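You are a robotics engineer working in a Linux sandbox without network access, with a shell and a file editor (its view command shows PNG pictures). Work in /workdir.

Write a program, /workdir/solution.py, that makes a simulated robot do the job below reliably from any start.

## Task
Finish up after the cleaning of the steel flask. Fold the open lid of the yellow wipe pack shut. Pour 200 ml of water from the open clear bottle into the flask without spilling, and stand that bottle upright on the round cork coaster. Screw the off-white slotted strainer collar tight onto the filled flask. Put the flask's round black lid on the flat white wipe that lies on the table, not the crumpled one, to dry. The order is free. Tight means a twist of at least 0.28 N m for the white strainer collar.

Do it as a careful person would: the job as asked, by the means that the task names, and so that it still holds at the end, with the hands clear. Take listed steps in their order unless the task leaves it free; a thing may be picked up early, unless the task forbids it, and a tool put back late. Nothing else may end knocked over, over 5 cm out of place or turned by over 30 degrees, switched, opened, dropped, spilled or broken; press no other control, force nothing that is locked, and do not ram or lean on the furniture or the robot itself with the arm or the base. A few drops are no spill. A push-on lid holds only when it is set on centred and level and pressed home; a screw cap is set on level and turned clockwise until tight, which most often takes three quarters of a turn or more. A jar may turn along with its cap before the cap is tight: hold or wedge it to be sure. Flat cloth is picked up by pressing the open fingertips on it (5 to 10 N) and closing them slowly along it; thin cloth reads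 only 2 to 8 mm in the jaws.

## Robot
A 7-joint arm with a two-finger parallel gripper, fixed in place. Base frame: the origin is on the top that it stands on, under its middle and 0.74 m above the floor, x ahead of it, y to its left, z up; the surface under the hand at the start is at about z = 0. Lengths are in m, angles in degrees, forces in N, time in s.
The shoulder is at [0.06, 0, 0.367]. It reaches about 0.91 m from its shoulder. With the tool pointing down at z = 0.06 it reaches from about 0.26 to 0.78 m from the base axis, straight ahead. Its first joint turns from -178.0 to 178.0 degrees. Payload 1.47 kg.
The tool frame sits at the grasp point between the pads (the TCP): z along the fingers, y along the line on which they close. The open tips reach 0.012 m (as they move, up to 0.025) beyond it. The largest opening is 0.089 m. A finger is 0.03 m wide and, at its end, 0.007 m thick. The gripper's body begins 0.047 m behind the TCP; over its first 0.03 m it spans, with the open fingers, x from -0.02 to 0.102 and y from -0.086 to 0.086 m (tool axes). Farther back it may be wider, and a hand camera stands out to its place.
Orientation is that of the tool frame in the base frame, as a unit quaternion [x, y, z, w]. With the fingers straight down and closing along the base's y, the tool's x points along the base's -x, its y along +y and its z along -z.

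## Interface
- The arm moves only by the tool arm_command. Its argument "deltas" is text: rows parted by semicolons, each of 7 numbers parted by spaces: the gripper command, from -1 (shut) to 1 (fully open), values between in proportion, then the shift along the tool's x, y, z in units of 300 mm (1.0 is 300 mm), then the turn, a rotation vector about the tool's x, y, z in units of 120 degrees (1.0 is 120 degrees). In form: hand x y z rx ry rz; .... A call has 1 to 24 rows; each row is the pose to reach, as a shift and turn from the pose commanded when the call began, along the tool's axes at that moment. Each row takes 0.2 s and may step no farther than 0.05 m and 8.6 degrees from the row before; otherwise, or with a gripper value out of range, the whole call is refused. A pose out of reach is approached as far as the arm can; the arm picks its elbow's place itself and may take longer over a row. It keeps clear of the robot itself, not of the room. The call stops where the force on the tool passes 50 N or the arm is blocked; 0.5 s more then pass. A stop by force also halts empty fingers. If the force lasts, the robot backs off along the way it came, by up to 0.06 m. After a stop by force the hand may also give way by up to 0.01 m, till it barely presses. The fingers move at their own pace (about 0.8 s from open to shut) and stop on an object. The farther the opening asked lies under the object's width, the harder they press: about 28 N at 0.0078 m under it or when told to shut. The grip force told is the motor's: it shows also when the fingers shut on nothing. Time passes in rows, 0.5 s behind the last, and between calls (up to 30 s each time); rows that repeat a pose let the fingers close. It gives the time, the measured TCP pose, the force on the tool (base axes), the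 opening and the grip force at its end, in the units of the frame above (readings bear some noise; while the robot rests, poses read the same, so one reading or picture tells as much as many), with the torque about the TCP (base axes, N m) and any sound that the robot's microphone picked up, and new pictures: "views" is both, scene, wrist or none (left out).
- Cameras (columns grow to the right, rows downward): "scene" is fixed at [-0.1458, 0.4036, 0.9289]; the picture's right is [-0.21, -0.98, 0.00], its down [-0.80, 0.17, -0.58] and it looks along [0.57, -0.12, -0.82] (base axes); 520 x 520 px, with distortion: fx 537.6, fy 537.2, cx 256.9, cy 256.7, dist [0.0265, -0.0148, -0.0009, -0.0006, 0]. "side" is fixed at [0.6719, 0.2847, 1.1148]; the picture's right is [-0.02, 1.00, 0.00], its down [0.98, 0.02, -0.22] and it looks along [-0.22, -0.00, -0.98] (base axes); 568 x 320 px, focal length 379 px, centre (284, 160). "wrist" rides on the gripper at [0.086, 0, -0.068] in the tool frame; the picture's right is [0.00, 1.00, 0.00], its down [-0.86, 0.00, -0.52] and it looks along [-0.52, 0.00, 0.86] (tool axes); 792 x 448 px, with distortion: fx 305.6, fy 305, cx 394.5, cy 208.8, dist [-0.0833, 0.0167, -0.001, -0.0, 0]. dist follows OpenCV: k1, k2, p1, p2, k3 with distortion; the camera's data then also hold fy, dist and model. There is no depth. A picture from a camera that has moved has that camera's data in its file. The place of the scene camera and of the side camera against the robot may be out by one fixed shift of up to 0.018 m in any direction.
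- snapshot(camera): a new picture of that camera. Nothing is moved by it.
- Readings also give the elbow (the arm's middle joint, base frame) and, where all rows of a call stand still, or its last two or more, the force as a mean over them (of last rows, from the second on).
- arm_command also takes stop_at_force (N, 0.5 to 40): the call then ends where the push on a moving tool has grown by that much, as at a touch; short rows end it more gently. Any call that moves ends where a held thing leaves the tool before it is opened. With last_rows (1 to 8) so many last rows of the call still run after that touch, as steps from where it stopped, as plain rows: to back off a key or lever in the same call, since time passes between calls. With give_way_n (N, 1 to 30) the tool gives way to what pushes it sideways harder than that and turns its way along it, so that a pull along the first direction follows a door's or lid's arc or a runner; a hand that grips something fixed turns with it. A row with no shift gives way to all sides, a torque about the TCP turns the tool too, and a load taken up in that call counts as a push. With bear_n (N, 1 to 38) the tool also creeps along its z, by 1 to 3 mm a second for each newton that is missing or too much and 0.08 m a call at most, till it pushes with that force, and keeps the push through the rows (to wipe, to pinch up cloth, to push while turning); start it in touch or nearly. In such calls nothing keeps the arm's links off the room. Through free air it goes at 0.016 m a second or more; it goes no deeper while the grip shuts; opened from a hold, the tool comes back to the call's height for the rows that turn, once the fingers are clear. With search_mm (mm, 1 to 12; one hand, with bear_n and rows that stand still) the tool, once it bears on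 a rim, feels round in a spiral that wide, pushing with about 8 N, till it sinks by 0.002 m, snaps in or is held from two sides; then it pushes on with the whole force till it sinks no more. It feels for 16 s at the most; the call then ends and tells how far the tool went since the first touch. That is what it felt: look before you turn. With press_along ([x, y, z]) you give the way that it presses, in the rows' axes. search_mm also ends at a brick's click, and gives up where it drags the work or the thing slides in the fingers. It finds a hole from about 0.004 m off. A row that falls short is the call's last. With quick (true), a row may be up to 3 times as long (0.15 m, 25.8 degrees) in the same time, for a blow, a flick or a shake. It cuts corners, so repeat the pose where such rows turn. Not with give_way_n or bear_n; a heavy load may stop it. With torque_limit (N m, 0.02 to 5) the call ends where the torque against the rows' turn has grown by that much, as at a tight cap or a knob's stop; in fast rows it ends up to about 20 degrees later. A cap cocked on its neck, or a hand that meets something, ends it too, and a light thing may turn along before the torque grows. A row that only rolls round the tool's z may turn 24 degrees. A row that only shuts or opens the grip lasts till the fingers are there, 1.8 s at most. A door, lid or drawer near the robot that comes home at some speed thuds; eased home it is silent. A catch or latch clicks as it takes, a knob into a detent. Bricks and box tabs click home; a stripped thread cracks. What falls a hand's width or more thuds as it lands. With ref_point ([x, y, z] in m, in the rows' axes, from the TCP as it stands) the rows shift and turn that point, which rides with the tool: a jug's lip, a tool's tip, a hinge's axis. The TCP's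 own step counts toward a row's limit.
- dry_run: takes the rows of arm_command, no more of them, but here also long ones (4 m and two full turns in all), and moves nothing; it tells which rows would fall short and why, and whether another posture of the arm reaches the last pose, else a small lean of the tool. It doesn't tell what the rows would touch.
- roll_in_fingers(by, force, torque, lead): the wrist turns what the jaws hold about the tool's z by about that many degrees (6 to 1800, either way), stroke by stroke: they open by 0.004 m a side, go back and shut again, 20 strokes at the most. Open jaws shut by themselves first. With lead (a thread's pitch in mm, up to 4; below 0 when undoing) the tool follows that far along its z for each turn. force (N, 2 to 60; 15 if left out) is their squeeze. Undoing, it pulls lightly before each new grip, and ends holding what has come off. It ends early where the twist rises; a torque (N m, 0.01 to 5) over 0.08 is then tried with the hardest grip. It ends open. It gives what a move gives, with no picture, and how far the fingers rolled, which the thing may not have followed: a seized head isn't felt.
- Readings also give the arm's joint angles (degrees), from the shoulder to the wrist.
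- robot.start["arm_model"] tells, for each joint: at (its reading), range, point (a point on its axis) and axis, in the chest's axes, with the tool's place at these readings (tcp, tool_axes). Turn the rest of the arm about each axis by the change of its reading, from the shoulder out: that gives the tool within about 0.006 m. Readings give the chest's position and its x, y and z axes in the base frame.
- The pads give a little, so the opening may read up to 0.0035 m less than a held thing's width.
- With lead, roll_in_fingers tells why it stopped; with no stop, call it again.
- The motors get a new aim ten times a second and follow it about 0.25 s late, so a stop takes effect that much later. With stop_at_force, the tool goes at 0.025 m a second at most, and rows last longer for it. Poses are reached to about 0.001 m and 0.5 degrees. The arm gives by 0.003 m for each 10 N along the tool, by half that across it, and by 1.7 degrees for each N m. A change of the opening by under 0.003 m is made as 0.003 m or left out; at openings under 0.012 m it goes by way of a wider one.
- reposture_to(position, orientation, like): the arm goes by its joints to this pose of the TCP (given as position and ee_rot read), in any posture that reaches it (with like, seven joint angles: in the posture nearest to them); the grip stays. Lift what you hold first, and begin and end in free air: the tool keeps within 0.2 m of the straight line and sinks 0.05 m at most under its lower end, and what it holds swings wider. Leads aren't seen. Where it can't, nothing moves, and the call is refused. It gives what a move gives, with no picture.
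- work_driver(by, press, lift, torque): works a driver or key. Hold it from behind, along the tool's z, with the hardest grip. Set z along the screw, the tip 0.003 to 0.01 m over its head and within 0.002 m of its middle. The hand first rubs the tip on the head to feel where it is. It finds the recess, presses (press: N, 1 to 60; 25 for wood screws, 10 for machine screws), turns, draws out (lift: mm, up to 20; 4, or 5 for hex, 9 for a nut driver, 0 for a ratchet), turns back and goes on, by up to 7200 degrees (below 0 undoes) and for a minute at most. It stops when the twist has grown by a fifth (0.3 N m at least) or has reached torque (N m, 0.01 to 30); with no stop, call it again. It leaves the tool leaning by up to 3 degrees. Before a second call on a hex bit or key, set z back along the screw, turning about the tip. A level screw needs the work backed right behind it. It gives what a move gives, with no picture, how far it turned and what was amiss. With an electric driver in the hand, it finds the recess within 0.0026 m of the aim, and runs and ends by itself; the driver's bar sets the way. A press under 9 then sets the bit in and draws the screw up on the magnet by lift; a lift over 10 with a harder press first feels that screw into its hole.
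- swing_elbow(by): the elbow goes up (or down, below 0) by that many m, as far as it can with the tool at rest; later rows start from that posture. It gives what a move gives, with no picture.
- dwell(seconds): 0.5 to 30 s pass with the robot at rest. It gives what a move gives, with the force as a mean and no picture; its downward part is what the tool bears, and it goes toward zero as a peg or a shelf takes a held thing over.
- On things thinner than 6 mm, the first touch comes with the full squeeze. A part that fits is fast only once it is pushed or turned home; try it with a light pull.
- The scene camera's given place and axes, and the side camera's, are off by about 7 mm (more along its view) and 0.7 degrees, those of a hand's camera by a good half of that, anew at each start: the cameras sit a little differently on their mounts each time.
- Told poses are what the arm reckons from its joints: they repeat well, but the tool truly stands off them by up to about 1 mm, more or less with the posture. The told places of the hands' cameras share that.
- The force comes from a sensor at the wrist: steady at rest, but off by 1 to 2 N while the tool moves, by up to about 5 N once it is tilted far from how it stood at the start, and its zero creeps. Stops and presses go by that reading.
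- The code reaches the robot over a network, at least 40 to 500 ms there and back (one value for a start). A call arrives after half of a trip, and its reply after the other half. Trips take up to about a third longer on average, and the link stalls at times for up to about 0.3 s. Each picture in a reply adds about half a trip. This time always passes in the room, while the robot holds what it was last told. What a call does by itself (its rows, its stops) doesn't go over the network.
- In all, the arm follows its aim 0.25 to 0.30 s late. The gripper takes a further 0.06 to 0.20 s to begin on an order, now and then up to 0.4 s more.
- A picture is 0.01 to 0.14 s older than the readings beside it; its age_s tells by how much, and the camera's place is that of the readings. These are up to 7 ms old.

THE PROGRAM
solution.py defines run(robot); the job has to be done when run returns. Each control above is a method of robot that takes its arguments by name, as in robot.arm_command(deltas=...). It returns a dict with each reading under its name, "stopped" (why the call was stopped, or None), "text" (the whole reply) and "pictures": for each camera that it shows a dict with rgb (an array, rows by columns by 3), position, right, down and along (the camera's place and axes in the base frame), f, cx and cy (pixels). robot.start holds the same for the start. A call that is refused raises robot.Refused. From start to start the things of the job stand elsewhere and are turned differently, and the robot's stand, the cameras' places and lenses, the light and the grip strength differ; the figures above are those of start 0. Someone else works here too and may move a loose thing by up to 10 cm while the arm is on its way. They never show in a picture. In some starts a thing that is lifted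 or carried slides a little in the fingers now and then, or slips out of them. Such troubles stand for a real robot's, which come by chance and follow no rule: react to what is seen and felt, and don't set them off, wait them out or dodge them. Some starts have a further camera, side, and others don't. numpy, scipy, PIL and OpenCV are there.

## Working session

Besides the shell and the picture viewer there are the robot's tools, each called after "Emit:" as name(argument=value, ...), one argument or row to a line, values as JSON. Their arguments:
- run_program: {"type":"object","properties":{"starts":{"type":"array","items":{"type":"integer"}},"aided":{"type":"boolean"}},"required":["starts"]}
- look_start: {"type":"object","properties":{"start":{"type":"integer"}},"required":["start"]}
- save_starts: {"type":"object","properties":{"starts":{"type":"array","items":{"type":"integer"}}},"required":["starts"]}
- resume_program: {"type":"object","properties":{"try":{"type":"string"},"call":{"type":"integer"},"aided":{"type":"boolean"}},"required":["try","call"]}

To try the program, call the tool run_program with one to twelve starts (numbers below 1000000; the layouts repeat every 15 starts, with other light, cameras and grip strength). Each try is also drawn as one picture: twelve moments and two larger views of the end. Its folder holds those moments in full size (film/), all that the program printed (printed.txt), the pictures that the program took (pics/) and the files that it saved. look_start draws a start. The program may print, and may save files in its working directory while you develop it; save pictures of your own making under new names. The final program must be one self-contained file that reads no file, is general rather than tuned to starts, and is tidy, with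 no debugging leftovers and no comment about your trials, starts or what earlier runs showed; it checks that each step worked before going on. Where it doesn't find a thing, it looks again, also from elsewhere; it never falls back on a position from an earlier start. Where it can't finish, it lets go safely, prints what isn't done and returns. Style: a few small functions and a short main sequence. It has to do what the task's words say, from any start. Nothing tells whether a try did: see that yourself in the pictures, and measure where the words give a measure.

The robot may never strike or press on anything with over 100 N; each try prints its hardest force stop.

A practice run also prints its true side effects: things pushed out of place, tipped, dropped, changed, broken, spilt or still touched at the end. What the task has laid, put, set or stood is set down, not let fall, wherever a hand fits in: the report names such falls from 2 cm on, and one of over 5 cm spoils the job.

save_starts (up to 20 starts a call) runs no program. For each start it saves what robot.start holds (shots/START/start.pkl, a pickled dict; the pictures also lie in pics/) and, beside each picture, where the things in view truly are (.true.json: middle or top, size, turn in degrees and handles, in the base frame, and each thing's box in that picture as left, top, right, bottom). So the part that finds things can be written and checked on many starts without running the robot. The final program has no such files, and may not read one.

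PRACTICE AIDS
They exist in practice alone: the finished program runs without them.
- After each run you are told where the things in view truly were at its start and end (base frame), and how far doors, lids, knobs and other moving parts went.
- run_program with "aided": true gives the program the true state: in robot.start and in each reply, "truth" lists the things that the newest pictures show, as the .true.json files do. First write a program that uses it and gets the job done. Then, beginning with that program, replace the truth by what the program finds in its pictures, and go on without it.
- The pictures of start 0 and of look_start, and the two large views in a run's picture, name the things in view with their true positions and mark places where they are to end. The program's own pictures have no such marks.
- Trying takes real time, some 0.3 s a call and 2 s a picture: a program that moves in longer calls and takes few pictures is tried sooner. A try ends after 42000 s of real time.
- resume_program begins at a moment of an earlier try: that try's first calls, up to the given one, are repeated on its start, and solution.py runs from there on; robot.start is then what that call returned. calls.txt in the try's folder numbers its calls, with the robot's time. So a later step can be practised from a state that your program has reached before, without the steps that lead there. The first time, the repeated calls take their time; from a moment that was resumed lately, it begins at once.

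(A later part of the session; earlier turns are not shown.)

```bash
cd /workdir && cat p2_*.py p3_*.py
```

```text
from p1_motion import *
# ---------------------------------------------------------------- what stands where

# Round things as stacks of (radius, top) cylinders.
SHAPES = {
    "flask": [(0.033, 0.198), (0.027, 0.213)],
    "closed flask": [(0.033, 0.24)],
    "bottle": [(0.035, 0.14), (0.029, 0.153), (0.02, 0.179)],
    "capped bottle": [(0.031, 0.145), (0.02, 0.167)],
    "collar": [(0.032, 0.037)],
    "lid": [(0.037, 0.025)],
    "cup": [(0.038, 0.052)],
}
PACK_HEIGHT, HINGE_BACK, HINGE_HEIGHT, FLAP_LENGTH = 0.051, 0.028, 0.049, 0.061
# The robot's own mast, base plate and column as (x, y, radius, top).
STAND = [(-0.095, 0.165, 0.05, 2.0)] + [(x, y, 0.085, 0.1) for x in (-0.07, 0.07) for y in (-0.065, 0.04, 0.15)]
COLUMN = (0.06, 0.0, 0.085, 0.45)
CELL, MAP_ORIGIN, MAP_SIZE = 0.004, np.array([-0.5, -1.0]), (450, 500)


class World:
    """The table top, the poses of the things on it (a thing's frame is under its middle), and the job's state.

    Maps of the table tell the distance to low clutter, to the table's rim and to the edge of the room for the arm.
    """

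    def __init__(self, top):
        self.top, self.at, self.seen, self.laid = top, {}, set(), set()
        self.middle = self.flask_home = self.flap = self.full_weight = None
        self.poured = self.twist = 0.0
        self.from_base = np.linalg.norm(self.cells()[..., :2], axis=-1)
        self.clutter_height, self.to_clutter = 0.25, np.maximum(0, 0.3 - self.from_base)
        self.to_edge, self.to_rim, self.wipe = np.ones(MAP_SIZE), np.ones(MAP_SIZE), np.zeros(MAP_SIZE, bool)

    def __getitem__(self, name):
        if name not in self.seen:
            raise Trouble(f"the {name} was not found")
        return self.at[name]

    def cells(self, height=0.0):
        x, y = np.mgrid[:MAP_SIZE[0], :MAP_SIZE[1]] * CELL + MAP_ORIGIN[:, None, None] + CELL / 2
        return np.stack([x, y, 0 * x + self.top + height], -1)

    def around(self, point, radius):
        return np.linalg.norm((self.cells() - point)[..., :2], axis=-1) < radius

    def note(self, name, pose):
        """Take note of a thing; the flask is there either closed or apart from its collar."""
        self.at[name] = pose
        self.seen.add(name)
        for other in {"closed flask": ["flask", "collar"], "flask": ["closed flask"]}.get(name, []):
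            self.at.pop(other, None)
            self.seen.discard(other)

    def may_show(self, name):
        if name == "closed flask":
            return name in self.at
        return name not in ("flask", "collar") or "closed flask" not in self.seen

    def flask(self):
        return "closed flask" if "closed flask" in self.at else "flask"

    def posts(self, skip):
        """Upright cylinders (x, y, radius, top) that cover all that stands, but for the things in skip."""
        posts = [(*self.at[name][:2, 3], radius, self.at[name][2, 3] + top)
                 for name, shape in SHAPES.items() if name in self.at and name not in skip for radius, top in shape]
        if "pack" in self.at and "pack" not in skip:
            parts = [(x, y, 0.04, PACK_HEIGHT) for x in (-0.028, 0.028) for y in (-0.078, -0.026, 0.026, 0.078)]
            parts += [(-0.044, y, 0.02, 0.11) for y in (-0.03, 0.0, 0.03) if self.flap]
            posts += [(*(self.at["pack"] @ (x, y, 0, 1))[:2], radius, self.top + top) for x, y, radius, top in parts]
        return np.array(posts + STAND + [COLUMN])

    def lookup(self, grid, points):
        cell = np.clip(((points[..., :2] - MAP_ORIGIN) / CELL).astype(int), 0, np.array(MAP_SIZE) - 1)
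        return grid[cell[..., 0], cell[..., 1]]

    def distances(self, points, skip):
        """From each point to each standing thing; the last is the robot's column."""
        posts = self.posts(skip)
        side = np.hypot(points[..., :1] - posts[:, 0], points[..., 1:2] - posts[:, 1]) - posts[:, 2]
        return np.hypot(np.maximum(side, 0), np.maximum(points[..., 2:] - posts[:, 3], 0))

    def over_clutter(self, points):
        above = np.maximum(points[..., 2] - self.top - self.clutter_height, 0)
        return np.hypot(self.lookup(self.to_clutter, points), above)

    def room(self, centres, radii, skip):
        """The least free space round the balls; the upper arm may be near the column, the fingers near the top."""
        each = self.distances(centres, skip)
        each[:, -3:, -1] = 1.0
        height = centres[..., 2] - self.top
        height[:, :12] += 0.012
        free = [each.min(-1), self.over_clutter(centres), height, self.lookup(self.to_edge, centres)]
        return (np.minimum.reduce(free) - radii).min(1)

    def room_for_load(self, points, skip):
        return np.minimum(self.distances(points, skip).min(-1), self.over_clutter(points) + 0.01).min(1)


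def skin(name):
    """Points on the surface of a round thing, in its own frame."""
    rings, foot = [], 0.0
    for radius, top in SHAPES[name]:
        rings += [(radius, z) for z in np.linspace(foot, top, int((top - foot) / 0.04) + 2)]
        foot = top
    return np.array([(r * np.cos(a), r * np.sin(a), z) for r, z in rings for a in np.arange(10) * np.pi / 5])


def clear_swing(model, world, start, goal):
    """The postures, a detour if need be and the goal, through which the arm swings clear of everything."""
    detour = np.linspace(0, 0.8, 120)[:, None] * RNG.normal(size=(120, 7))
    via = np.clip((start + goal) / 2 + detour, *model.limits.T)
    path = np.concatenate([np.linspace(start, via, 12), np.linspace(via, goal, 12)])
    free = world.room(*model.balls(path.reshape(-1, 7), FULL_OPEN)[1:], ()).reshape(24, -1)
    clear = free.min(0) > min(0.04, free[[0, -1], 0].min() - 0.005)
    if not clear.any():
        raise Trouble("found no clear swing")
    return [goal] if clear[0] else [via[clear.argmax()], goal]


class Plans:
    """A batch of candidate motions, followed as the arm would follow them and weeded out as they grow."""

    def __init__(self, model, world, q, **notes):
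        self.model, self.world = model, world
        self.notes = dict(q=q, first_q=q, pose=model.forward(q)[0], cost=np.zeros(len(q)), **notes)

    def __len__(self):
        return len(self["q"])

    def __getitem__(self, key):
        return self.notes[key]

    def __setitem__(self, key, value):
        self.notes[key] = value

    def keep(self, chosen):
        self.notes = {key: value[chosen] for key, value in self.notes.items()}
        if not len(self):
            raise Trouble("found no clear way")
        return self

    def branch(self, total):
        """Go on with many copies of the cheaper plans."""
        return self.keep(np.resize(np.argsort(self["cost"])[:total // 4], total))

    def draw(self, low, high):
        return RNG.uniform(low, high, len(self))

    def go(self, label, goal, width, skip=(), load=None, onto=None):
        """Add a straight move. All may come near the things in skip; the load, held as self["hold"], near onto too."""
        self["from"], self[label] = self["pose"], np.broadcast_to(goal, self["pose"].shape)
        self["tightest"] = np.ones(len(self))
        steps = steps_between(self["from"], self[label], 0.03, 7.0)
        for step in range(1, steps + 1):
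            wanted = between(self["from"], self[label], step / steps)
            q = self.model.track(self["q"], wanted)
            pose, centres, radii = self.model.balls(q, width)
            free = self.world.room(centres, radii, (*skip, load))
            if load:
                surface = apply(pose @ self["hold"], skin(load))
                free = np.minimum(free, self.world.room_for_load(surface, (*skip, load, onto)))
            move, turn = gap(pose, wanted)
            stride = np.linalg.norm(q - self["q"], axis=1)
            self["cost"] = self["cost"] + 0.1 * stride + 0.5 * stride ** 2
            self["q"], self["tightest"] = q, np.minimum(self["tightest"], free)
            self.keep((free > 0.005) & (np.linalg.norm(move, axis=1) < 0.001) & (np.linalg.norm(turn, axis=1) < 0.5))
        to_limit = np.minimum(self["q"] - self.model.limits[:, 0], self.model.limits[:, 1] - self["q"]).min(1)
        cramped = np.maximum(0, 1 - self["tightest"] / 0.035)
        self["cost"] = self["cost"] + 2.0 * cramped ** 2 + np.maximum(0, 0.25 - to_limit)
        self["pose"] = self[label]
        return self

    def best(self, rank=0):
        return {key: value[np.argsort(self["cost"])[rank]] for key, value in self.notes.items()}


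def cheapest(planner, options):
    """The best of the planner's batches for the options, which are tried in turn till one is cheap."""
    found = []
    for option in options:
        with suppress(Trouble):
            found.append(planner(option))
            if found[-1]["cost"].min() < 2.5 + 0.5 * len(found):
                break
    if not found:
        raise Trouble("found no clear way")
    return min(found, key=lambda plans: plans["cost"].min())
from p2_plan import *
# ---------------------------------------------------------------- driving the robot

GENTLY = 0.4


class Arm:
    """Moves the tool to poses in the base frame and keeps the newest readings."""

    def __init__(self, robot):
        self.robot, self.model, self.mount = robot, Model(robot.start), np.eye(4)
        self.opening, self.sounds = FULL_OPEN, ""
        self.held_width, self.trail = 0.0, []
        self.read(robot.start)

    def read(self, reply):
        self.reply, self.width = reply, reply["width"]
        self.pose = shift(*reply["position"])
        self.pose[:3, :3] = Rotation.from_quat(reply["ee_rot"]).as_matrix()
        self.q = np.radians(reply["joint angles"])
        self.force = np.array(reply.get("mean force", reply["contact_force"]))
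        self.torque = np.array(reply["wrist_torque"])
        self.sounds += str(reply.get("heard"))

    def call(self, control, **arguments):
        try:
            self.read(getattr(self.robot, control)(**arguments))
        except self.robot.Refused as refusal:
            raise Trouble(f"{control} was refused") from refusal

    def send(self, poses, **options):
        """Run one row for each pose; tells whether nothing stopped them."""
        hand, rows = 2 * self.opening / FULL_OPEN - 1, []
        for pose in poses:
            move, turn = gap(np.eye(4), np.linalg.inv(self.pose) @ pose)
            rows.append(" ".join(f"{value:.6f}" for value in (hand, *move / 0.3, *turn / 120)))
        self.call("arm_command", deltas="; ".join(rows), **options)
        return not self.reply["stopped"]

    def follow(self, poses, **options):
        """Go through any number of closely spaced poses; tells whether the tool got to the end."""
        for part in np.array_split(poses, -(-len(poses) // 24)):
            if not self.send(part, **options) or np.linalg.norm(gap(self.pose, part[-1])[0]) > 0.008:
                return False
        return True

    def move(self, goal, pace=1.0, **options):
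        """Go straight to goal, easing in and out; tells whether the tool got there."""
        start, rows = self.pose, steps_between(self.pose, goal, 0.028 * pace, 4.8 * pace) + 1
        legs = -(-rows // 23)
        ease = (1 - np.cos(np.linspace(0, np.pi, -(-rows // legs) + 1)[1:])) / 2
        return all(self.follow([between(start, goal, (leg + share) / legs) for share in ease], **options)
                   for leg in range(legs))

    def go(self, *goals, pace=1.0, **options):
        """Go through goals; it is trouble if the arm is held up or loses what it holds."""
        for goal in goals:
            self.trail.append(self.pose)
            arrived = self.move(goal, pace, **options)
            if self.width < 0.94 * self.held_width:
                raise Trouble("the thing slipped out of the fingers")
            if not arrived:
                raise Trouble(self.reply["stopped"] or "the arm fell short of its goal")

    def grip(self, opening):
        self.opening, self.held_width, self.trail = opening, 0.0, []
        self.send([self.pose] * 3)

    def rest(self, seconds):
        """The mean force on the resting tool."""
        self.call("dwell", seconds=seconds)
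        return self.force

    def swing(self, goal):
        """Go to a posture on a straight line in the joints, in short legs."""
        for q in np.linspace(self.q, goal, int(np.abs(goal - self.q).max() / 1.2) + 2)[1:]:
            pose = self.model.forward(q[None])[0][0]
            self.call("reposture_to", position=pose[:3, 3].tolist(), like=np.degrees(q).tolist(),
                      orientation=Rotation.from_matrix(pose[:3, :3]).as_quat().tolist())

    def begin(self, world, plans):
        """Take up the first posture of the cheapest plan to which there is a clear swing, and give that plan."""
        for rank in np.resize(np.unique(np.geomspace(1, len(plans), 15).astype(int)) - 1, 15):
            plan = plans.best(rank)
            with suppress(Trouble):
                for q in clear_swing(self.model, world, self.q, plan["first_q"]):
                    self.swing(q)
                return plan
        raise Trouble("found no way into a working posture")

    def view(self):
        self.rest(0.5)
        return View(self.robot.snapshot(camera="wrist")["pictures"]["wrist"], self.mount).hide_hand(self.width)
```

```bash
cd /workdir && cat p7_*.py
```

```text
from p6_moves import *
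# ---------------------------------------------------------------- looking


def look_round(arm, world, turn=0.0):
    """Views of the things from all sides, with the whole round turned about the robot by turn."""
    reach = np.hypot(*world.middle[:2])
    middle, views = spin(Z, turn)[:3, :3] @ world.middle * np.clip(reach, 0.52, 0.62) / reach, []
    for lookout in LOOKOUTS:
        with suppress(Trouble):
            arm.go(arm.begin(world, looking(arm, world, middle, *lookout))["look"])
            views.append(arm.view())
    if len(views) < 3:
        raise Trouble("the arm can't get to where it sees the table")
    return views


def take_bearings(arm, world):
    """Learn how the hand's camera sits, how high the table is and where on it the things are."""
    views = look_round(arm, world)
    arm.mount = camera_mount(views)
    for view in views:
        view.pose = view.told @ arm.mount
    world.top, world.at, world.seen = table_height(views, world.middle, world.top), {}, set()
    seek_all(world, views)


def survey(arm, world):
    """Find everything anew, from other places too if something is missing."""
    world.seen = set()
    for turn in (0.0, 22.0, -22.0):
        seek_all(world, look_round(arm, world, turn))
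        needed = {"pack", "bottle", "coaster", "lid", "wipe", world.flask()}
        if needed <= world.seen and world.seen & {"collar", "closed flask"}:
            break


def get_ready(arm, world, scene):
    """From a rough guess in the scene camera's picture to a survey; the bearings are taken twice, ever closer."""
    world.middle = first_guess(scene, world.top)
    keep_within(world, world.around(world.middle, 0.35))
    with suppress(Trouble):
        arm.call("swing_elbow", by=0.15)
    for _ in range(2):
        take_bearings(arm, world)
    survey(arm, world)


def confirm(view, world, name):
    """The small shift from where a thing was thought to be to where a close view shows it."""
    expected = shift(z=-THREAD_DEPTH * (name == "closed flask" and world.twist > 0)) @ world[name]
    if name == "pack":
        pose, score = find_pack([view], expected, 0.008, [0.0])
    else:
        pose, score = find_round([view], name, expected, 0.008, 0.0008)
    if score < STILL_THERE:
        raise Trouble(f"the {name} is not where it was")
    return shift(*(pose - expected)[:3, 3])


def look_in_hand(arm, name, hold):
    """How a thing that was taken as hold now sits in the tool's frame, and the view of what lies past it."""
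    view = arm.view()
    pose, score = find_held(view, name, arm.pose @ hold)
    if score < STILL_THERE:
        raise Trouble(f"the {name} has slid too far in the fingers")
    return np.linalg.inv(arm.pose) @ pose, view.hide(apply(pose, skin(name)))


# ---------------------------------------------------------------- taking and setting down

def reach_for(arm, world, plans, name):
    """Begin the best plan and come down to its goal, as corrected by a close look; gives plan and correction."""
    plan = arm.begin(world, plans)
    arm.go(plan["over"], plan["before"])
    fix = confirm(arm.view(), world, name)
    arm.go(fix @ plan["goal"], stop_at_force=8)
    return plan, fix


def take(arm, grasp, height):
    """Shut the fingers on a thing and lift it off."""
    arm.grip(0.0)
    if abs(arm.width - grasp.width) > 0.08 * grasp.width:
        raise Trouble(f"the fingers missed the {grasp.thing}")
    arm.held_width = arm.width
    arm.go(shift(z=height) @ arm.pose, pace=GENTLY)


def touch_down(arm, pose):
    """Lower the hand toward pose and a little beyond till it feels something; tells whether it did."""
    for _ in range(4):
        before = arm.pose[2, 3]
        arm.move(shift(z=-0.015) @ pose, pace=0.12, stop_at_force=3)
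        if arm.reply["stopped"] and (arm.pose[2, 3] < pose[2, 3] + 0.005 or arm.pose[2, 3] > before - 0.001):
            return True
    return False


def set_down(arm, pose):
    if not touch_down(arm, pose):
        raise Trouble("felt nothing to set the thing on")
    arm.grip(FULL_OPEN)


def let_go(arm, world):
    """After trouble: take what is still held back the way it came, set it down, and draw the hand clear."""
    arm.rest(1.0)
    with suppress(Trouble):
        if arm.trail and arm.held_width and arm.width > 0.02:
            for pose in arm.trail[:0:-1]:
                arm.move(pose, GENTLY, stop_at_force=12)
            touch_down(arm, arm.trail[0])
    arm.grip(FULL_OPEN)
    if arm.pose[2, 3] < world.top + 0.3:
        arm.move(arm.pose @ shift(z=-0.05), stop_at_force=15)
        with suppress(Trouble):
            plan = leaving(Plans(arm.model, world, np.tile(arm.q, (TRIES, 1))), back=0.0).best()
            arm.go(plan["clear"], plan["up"])


def carry(arm, world, grasps, spots, put=set_down):
    """Carry a thing, with the first grasp that suits, to the first of the spots that the arm reaches well."""
    options = [(grasp, spot, pitch) for grasp in grasps for spot in spots for pitch in grasp.pitches]
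    plans = cheapest(lambda option: carrying(arm, world, *option), options)
    thing = plans.grasp.thing
    plan, _ = reach_for(arm, world, plans, thing)
    take(arm, plans.grasp, CLEARANCE)
    arm.go(plan["lifted"], plan["via"], plan["peek"], pace=GENTLY)
    down = plan["down"]
    if thing == "collar":
        hold, view = look_in_hand(arm, thing, plan["hold"])
        down = confirm(view, world, "flask") @ down @ plan["hold"] @ np.linalg.inv(hold)
    arm.go(shift(z=plan["rise"]) @ down, shift(z=CLEARANCE) @ down, pace=GENTLY)
    put(arm, down)
    world.note(thing, shift(*plans.spot))
    world.laid.add(thing)
    arm.go(arm.pose @ shift(z=-0.06), plan["clear"], plan["up"])


class Press:
    """Lowers the tool onto something and presses, giving way so that the push neither drags nor tips it."""

    def __init__(self, arm, depth):
        self.arm = arm
        self.zero_force, self.zero_torque = arm.rest(1.0), arm.torque
        if not touch_down(arm, shift(z=-depth) @ arm.pose):
            raise Trouble("felt nothing to press on")

    def errors(self, load):
        """The push that is too much, the sideways force and the tipping torque."""
        force, torque = self.arm.force - self.zero_force, self.arm.torque - self.zero_torque
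        return force[2] - load, force * (X + Y), torque * (X + Y)

    def step(self, load, turn=0.0, **options):
        """One step toward a load, with a turn about the tool's axis; gives the twist."""
        arm, (excess, sideways, tipping) = self.arm, self.errors(load)
        rise = np.clip(excess * 0.0007, -0.008, 0.008)
        goal = spin(tipping, 0.9) @ arm.pose @ spin(Z, turn)
        outward = spin(Z, bearing(arm.pose[:3, 3]))[:3, 0]
        goal[:3, 3] = arm.pose[:3, 3] + 0.00016 * sideways + rise * (Z + 0.25 * outward)
        rows = max(2, int(np.ceil(abs(turn) / 8)))
        arm.send([between(arm.pose, goal, min(1, row / rows)) for row in range(1, rows + 3)], **options)
        return arm.torque[2] - self.zero_torque[2]

    def settle(self, load):
        for _ in range(10):
            if any(np.linalg.norm(error) > limit for error, limit in zip(self.errors(load), (2.0, 2.5, 0.3))):
                self.step(load)

    def lift(self):
        self.settle(0.0)
        self.arm.move(shift(z=0.012) @ self.arm.pose, pace=0.5)


# ---------------------------------------------------------------- the steps of the job

def fold_flap(arm, world):
    """Push the flap over with the shut fingertips, and press harder and harder till its catch clicks."""
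    plan, fix = reach_for(arm, world, folding(arm, world), "pack")
    path = [fix @ tip @ plan["hand"] for tip in fingertip_path(world["pack"], world.flap)]
    arm.grip(0.0)
    arm.sounds = ""
    arm.go(*path, pace=0.5)
    press = Press(arm, 0.012)
    for load in range(8, 45, 4):
        if "click" not in arm.sounds and arm.pose[2, 3] > path[-1][2, 3] - 0.023:
            press.step(load)
    if "click" in arm.sounds:
        world.flap = 0
    press.lift()
    arm.go(arm.pose @ shift(z=-0.03))
    arm.grip(FULL_OPEN)
    arm.go(plan["clear"], plan["up"])


def weigh(arm):
    """Grams of the bottle between the open fingers, as a mean, since each move shifts the sensor's zero."""
    def reading():
        arm.send([shift(z=0.002) @ arm.pose, arm.pose])
        return arm.rest(0.5)[2]

    def readings(count):
        return np.mean([reading() for _ in range(count)])

    standing, empty, weights = arm.pose, [readings(3)], []
    for _ in range(3):
        take(arm, BY_WAIST, 0.012)
        weights.append(readings(6))
        set_down(arm, standing)
        arm.go(standing)
        empty.append(readings(3))
    weights = (np.convolve(empty, [0.5, 0.5], "valid") - weights) * 102
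    return np.mean(weights[np.abs(weights - np.median(weights)) < 25])


def tip_bottle(arm, world, plan, weight, left):
    """Pour till the bottle is down to the weight left, watching how it sits in the hand, and put it back."""
    def pose(tilt):
        return pouring_pose(flask, plan["way"], plan["twist"], tilt) @ np.linalg.inv(hold)

    standing, flask, hold = arm.pose, world["flask"], plan["hold"]
    first, last = np.interp([weight + 60, left], *np.transpose(WEIGHT_LEFT_AT_TILT))
    take(arm, BY_WAIST, CLEARANCE)
    arm.go(plan["lifted"], pose(0), pose(45), pace=GENTLY)
    hold, view = look_in_hand(arm, "bottle", hold)
    flask = confirm(view, world, "flask") @ flask
    arm.go(pose(55), pose(min(first, 70)), pose(first), pace=GENTLY)
    for tilt in (first, last - 1.5, last):
        hold, _ = look_in_hand(arm, "bottle", hold)
        arm.go(pose(tilt), pace=0.08)
    arm.rest(5.0)
    arm.go(*[pose(tilt) for tilt in (80, 70, 55, 45, 0) if tilt < last], plan["lifted"], pace=GENTLY)
    del arm.trail[2:]
    down = standing @ plan["hold"] @ np.linalg.inv(look_in_hand(arm, "bottle", hold)[0])
    arm.go(shift(z=CLEARANCE) @ down, pace=GENTLY)
    set_down(arm, down)
    arm.go(standing)


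def pour(arm, world):
    """Weigh the bottle, pour, and weigh again; top up if the flask got too little."""
    plans = cheapest(lambda pitch: pouring(arm, world, pitch), BY_WAIST.pitches)
    plan, _ = reach_for(arm, world, plans, "bottle")
    weight = weigh(arm)
    world.full_weight = world.full_weight or weight
    for extra in (4, 7, 12):
        if world.full_weight - weight < ENOUGH:
            tip_bottle(arm, world, plan, weight, world.full_weight - DOSE - extra)
            weight = weigh(arm)
    world.poured = world.full_weight - weight
    arm.go(arm.pose @ shift(z=-0.06), plan["clear"], plan["up"])


def bottle_to_coaster(arm, world):
    carry(arm, world, [BY_SHOULDER, BY_NECK], [world["coaster"][:3, 3] + COASTER_HEIGHT * Z])


def lid_to_wipe(arm, world):
    carry(arm, world, [LID], drawn_in(np.tile(world["wipe"], (3, 1, 1)), np.array([0.0, 0.008, 0.016]))[:, :3, 3])


def fetched_flask(arm, world):
    """Bring the flask nearer if the hand can't work on it from above; tells whether that was needed."""
    place = world[world.flask()][:3, 3]
    if reached_from_above(arm.model, place[None], 0.01)[0]:
        return False
    world.flask_home = place if world.flask_home is None else world.flask_home
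    carry(arm, world, [FLASK._replace(thing=world.flask())], nearer_spots(arm.model, world))
    return True


def return_flask(arm, world):
    carry(arm, world, [FLASK._replace(thing=world.flask())], [world.flask_home])


def feel_onto_neck(arm, pose):
    """Let go of the collar only where it has sunk over the flask's neck, and not on the rim."""
    across = np.cross(pose[:3, 1], Z)
    for aside in (0.0, 0.0025, -0.0025, 0.005, -0.005):
        arm.go(shift(*aside * across + 0.018 * Z) @ pose)
        if touch_down(arm, shift(*aside * across) @ pose) and arm.pose[2, 3] < pose[2, 3] + 0.005:
            return arm.grip(FULL_OPEN)
    raise Trouble("the collar does not go onto the neck")


def seat_collar(arm, world):
    """Set the collar on the filled flask; where the flask has to be fetched first, that takes this turn."""
    if world.poured < DOSE / 2:
        raise Trouble("the flask is not filled")
    if not fetched_flask(arm, world):
        carry(arm, world, [COLLAR], [world["flask"][:3, 3] + COLLAR_SEAT * Z], feel_onto_neck)
        world.note("closed flask", world["flask"])


def roll_wrist(arm, angle):
    """Roll the tool till the last joint stands at about this angle."""
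    by = angle - np.degrees(arm.q[6])
    arm.send([arm.pose @ spin(Z, turn) for turn in np.linspace(0, by, int(abs(by) / 20) + 2)[1:]])


def run_down(arm):
    """One stroke of the wrist with the palm lightly on the collar; tells whether the collar came to a stop."""
    roll_wrist(arm, -150)
    press, snug = Press(arm, 0.015), False
    press.settle(18.0)
    while not snug and np.degrees(arm.q[6]) < 130:
        snug = press.step(18.0, 24.0, torque_limit=0.1) > 0.13 or arm.reply["stopped"]
    press.lift()
    return snug


def tighten(arm):
    """Turn on in small steps under a hard press, which keeps the flask from turning; gives the twist that held."""
    roll_wrist(arm, 0)
    press, twists, held = Press(arm, 0.015), [0.0, 0.0], 0.0
    while len(twists) < 24 and held < TIGHT + 0.05:
        press.settle(42.0)
        twists.append(press.step(42.0, 2.0))
        held = max(held, np.mean(twists[-3:]))
    press.lift()
    return held


def screw_collar(arm, world):
    """Run the collar down its thread in up to four strokes, and tighten it."""
    if not fetched_flask(arm, world):
        plan, _ = reach_for(arm, world, screwing(arm, world), "closed flask")
        for _ in range(4):
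            if run_down(arm):
                break
        world.twist = tighten(arm)
        arm.go(plan["before"], plan["over"], plan["high"])


# ---------------------------------------------------------------- the job

def laid_on(world, name, under, tolerance):
    return name in world.laid and np.linalg.norm((world[name] - world[under])[:2, 3]) < tolerance


def flask_is_home(world):
    return world.flask_home is None or np.linalg.norm(world[world.flask()][:3, 3] - world.flask_home) < 0.04


# What is to be done, how that is done, and how it is seen to be done.
STEPS = (
    ("fold the wipe pack's lid shut", fold_flap, lambda world: world.flap == 0),
    ("pour 200 ml into the flask", pour, lambda world: world.poured >= ENOUGH),
    ("stand the bottle on the coaster", bottle_to_coaster, lambda world: laid_on(world, "bottle", "coaster", 0.013)),
    ("put the black lid on the flat wipe", lid_to_wipe, lambda world: laid_on(world, "lid", "wipe", 0.025)),
    ("set the collar on the flask", seat_collar, lambda world: "closed flask" in world.seen),
    ("screw the collar tight", screw_collar, lambda world: world.twist >= TIGHT),
    ("put the flask back", return_flask, flask_is_home),
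)


def steps_left(world):
    def is_done(check):
        with suppress(Trouble):
            return check(world)

    return [(what, do) for what, do, check in STEPS if not is_done(check)]


def attempt(arm, world, what, do):
    try:
        do(arm, world)
    except Trouble as trouble:
        print(f"Trouble ({what}): {trouble}")
        let_go(arm, world)


def run(robot):
    arm, tried = Arm(robot), []
    world = World(arm.pose[2, 3] - 0.42)
    try:
        get_ready(arm, world, View(robot.start["pictures"]["scene"]))
        while todo := [step for step in steps_left(world) if tried.count(step) < 5]:
            tried.append(todo[0])
            attempt(arm, world, *todo[0])
            survey(arm, world)
    except Trouble as trouble:
        print(f"Stopped: {trouble}")
    print(f"The flask got {world.poured:.0f} ml and its collar {world.twist:.2f} N m.")
    for what, _ in steps_left(world):
        print(f"Not done: {what}")
```

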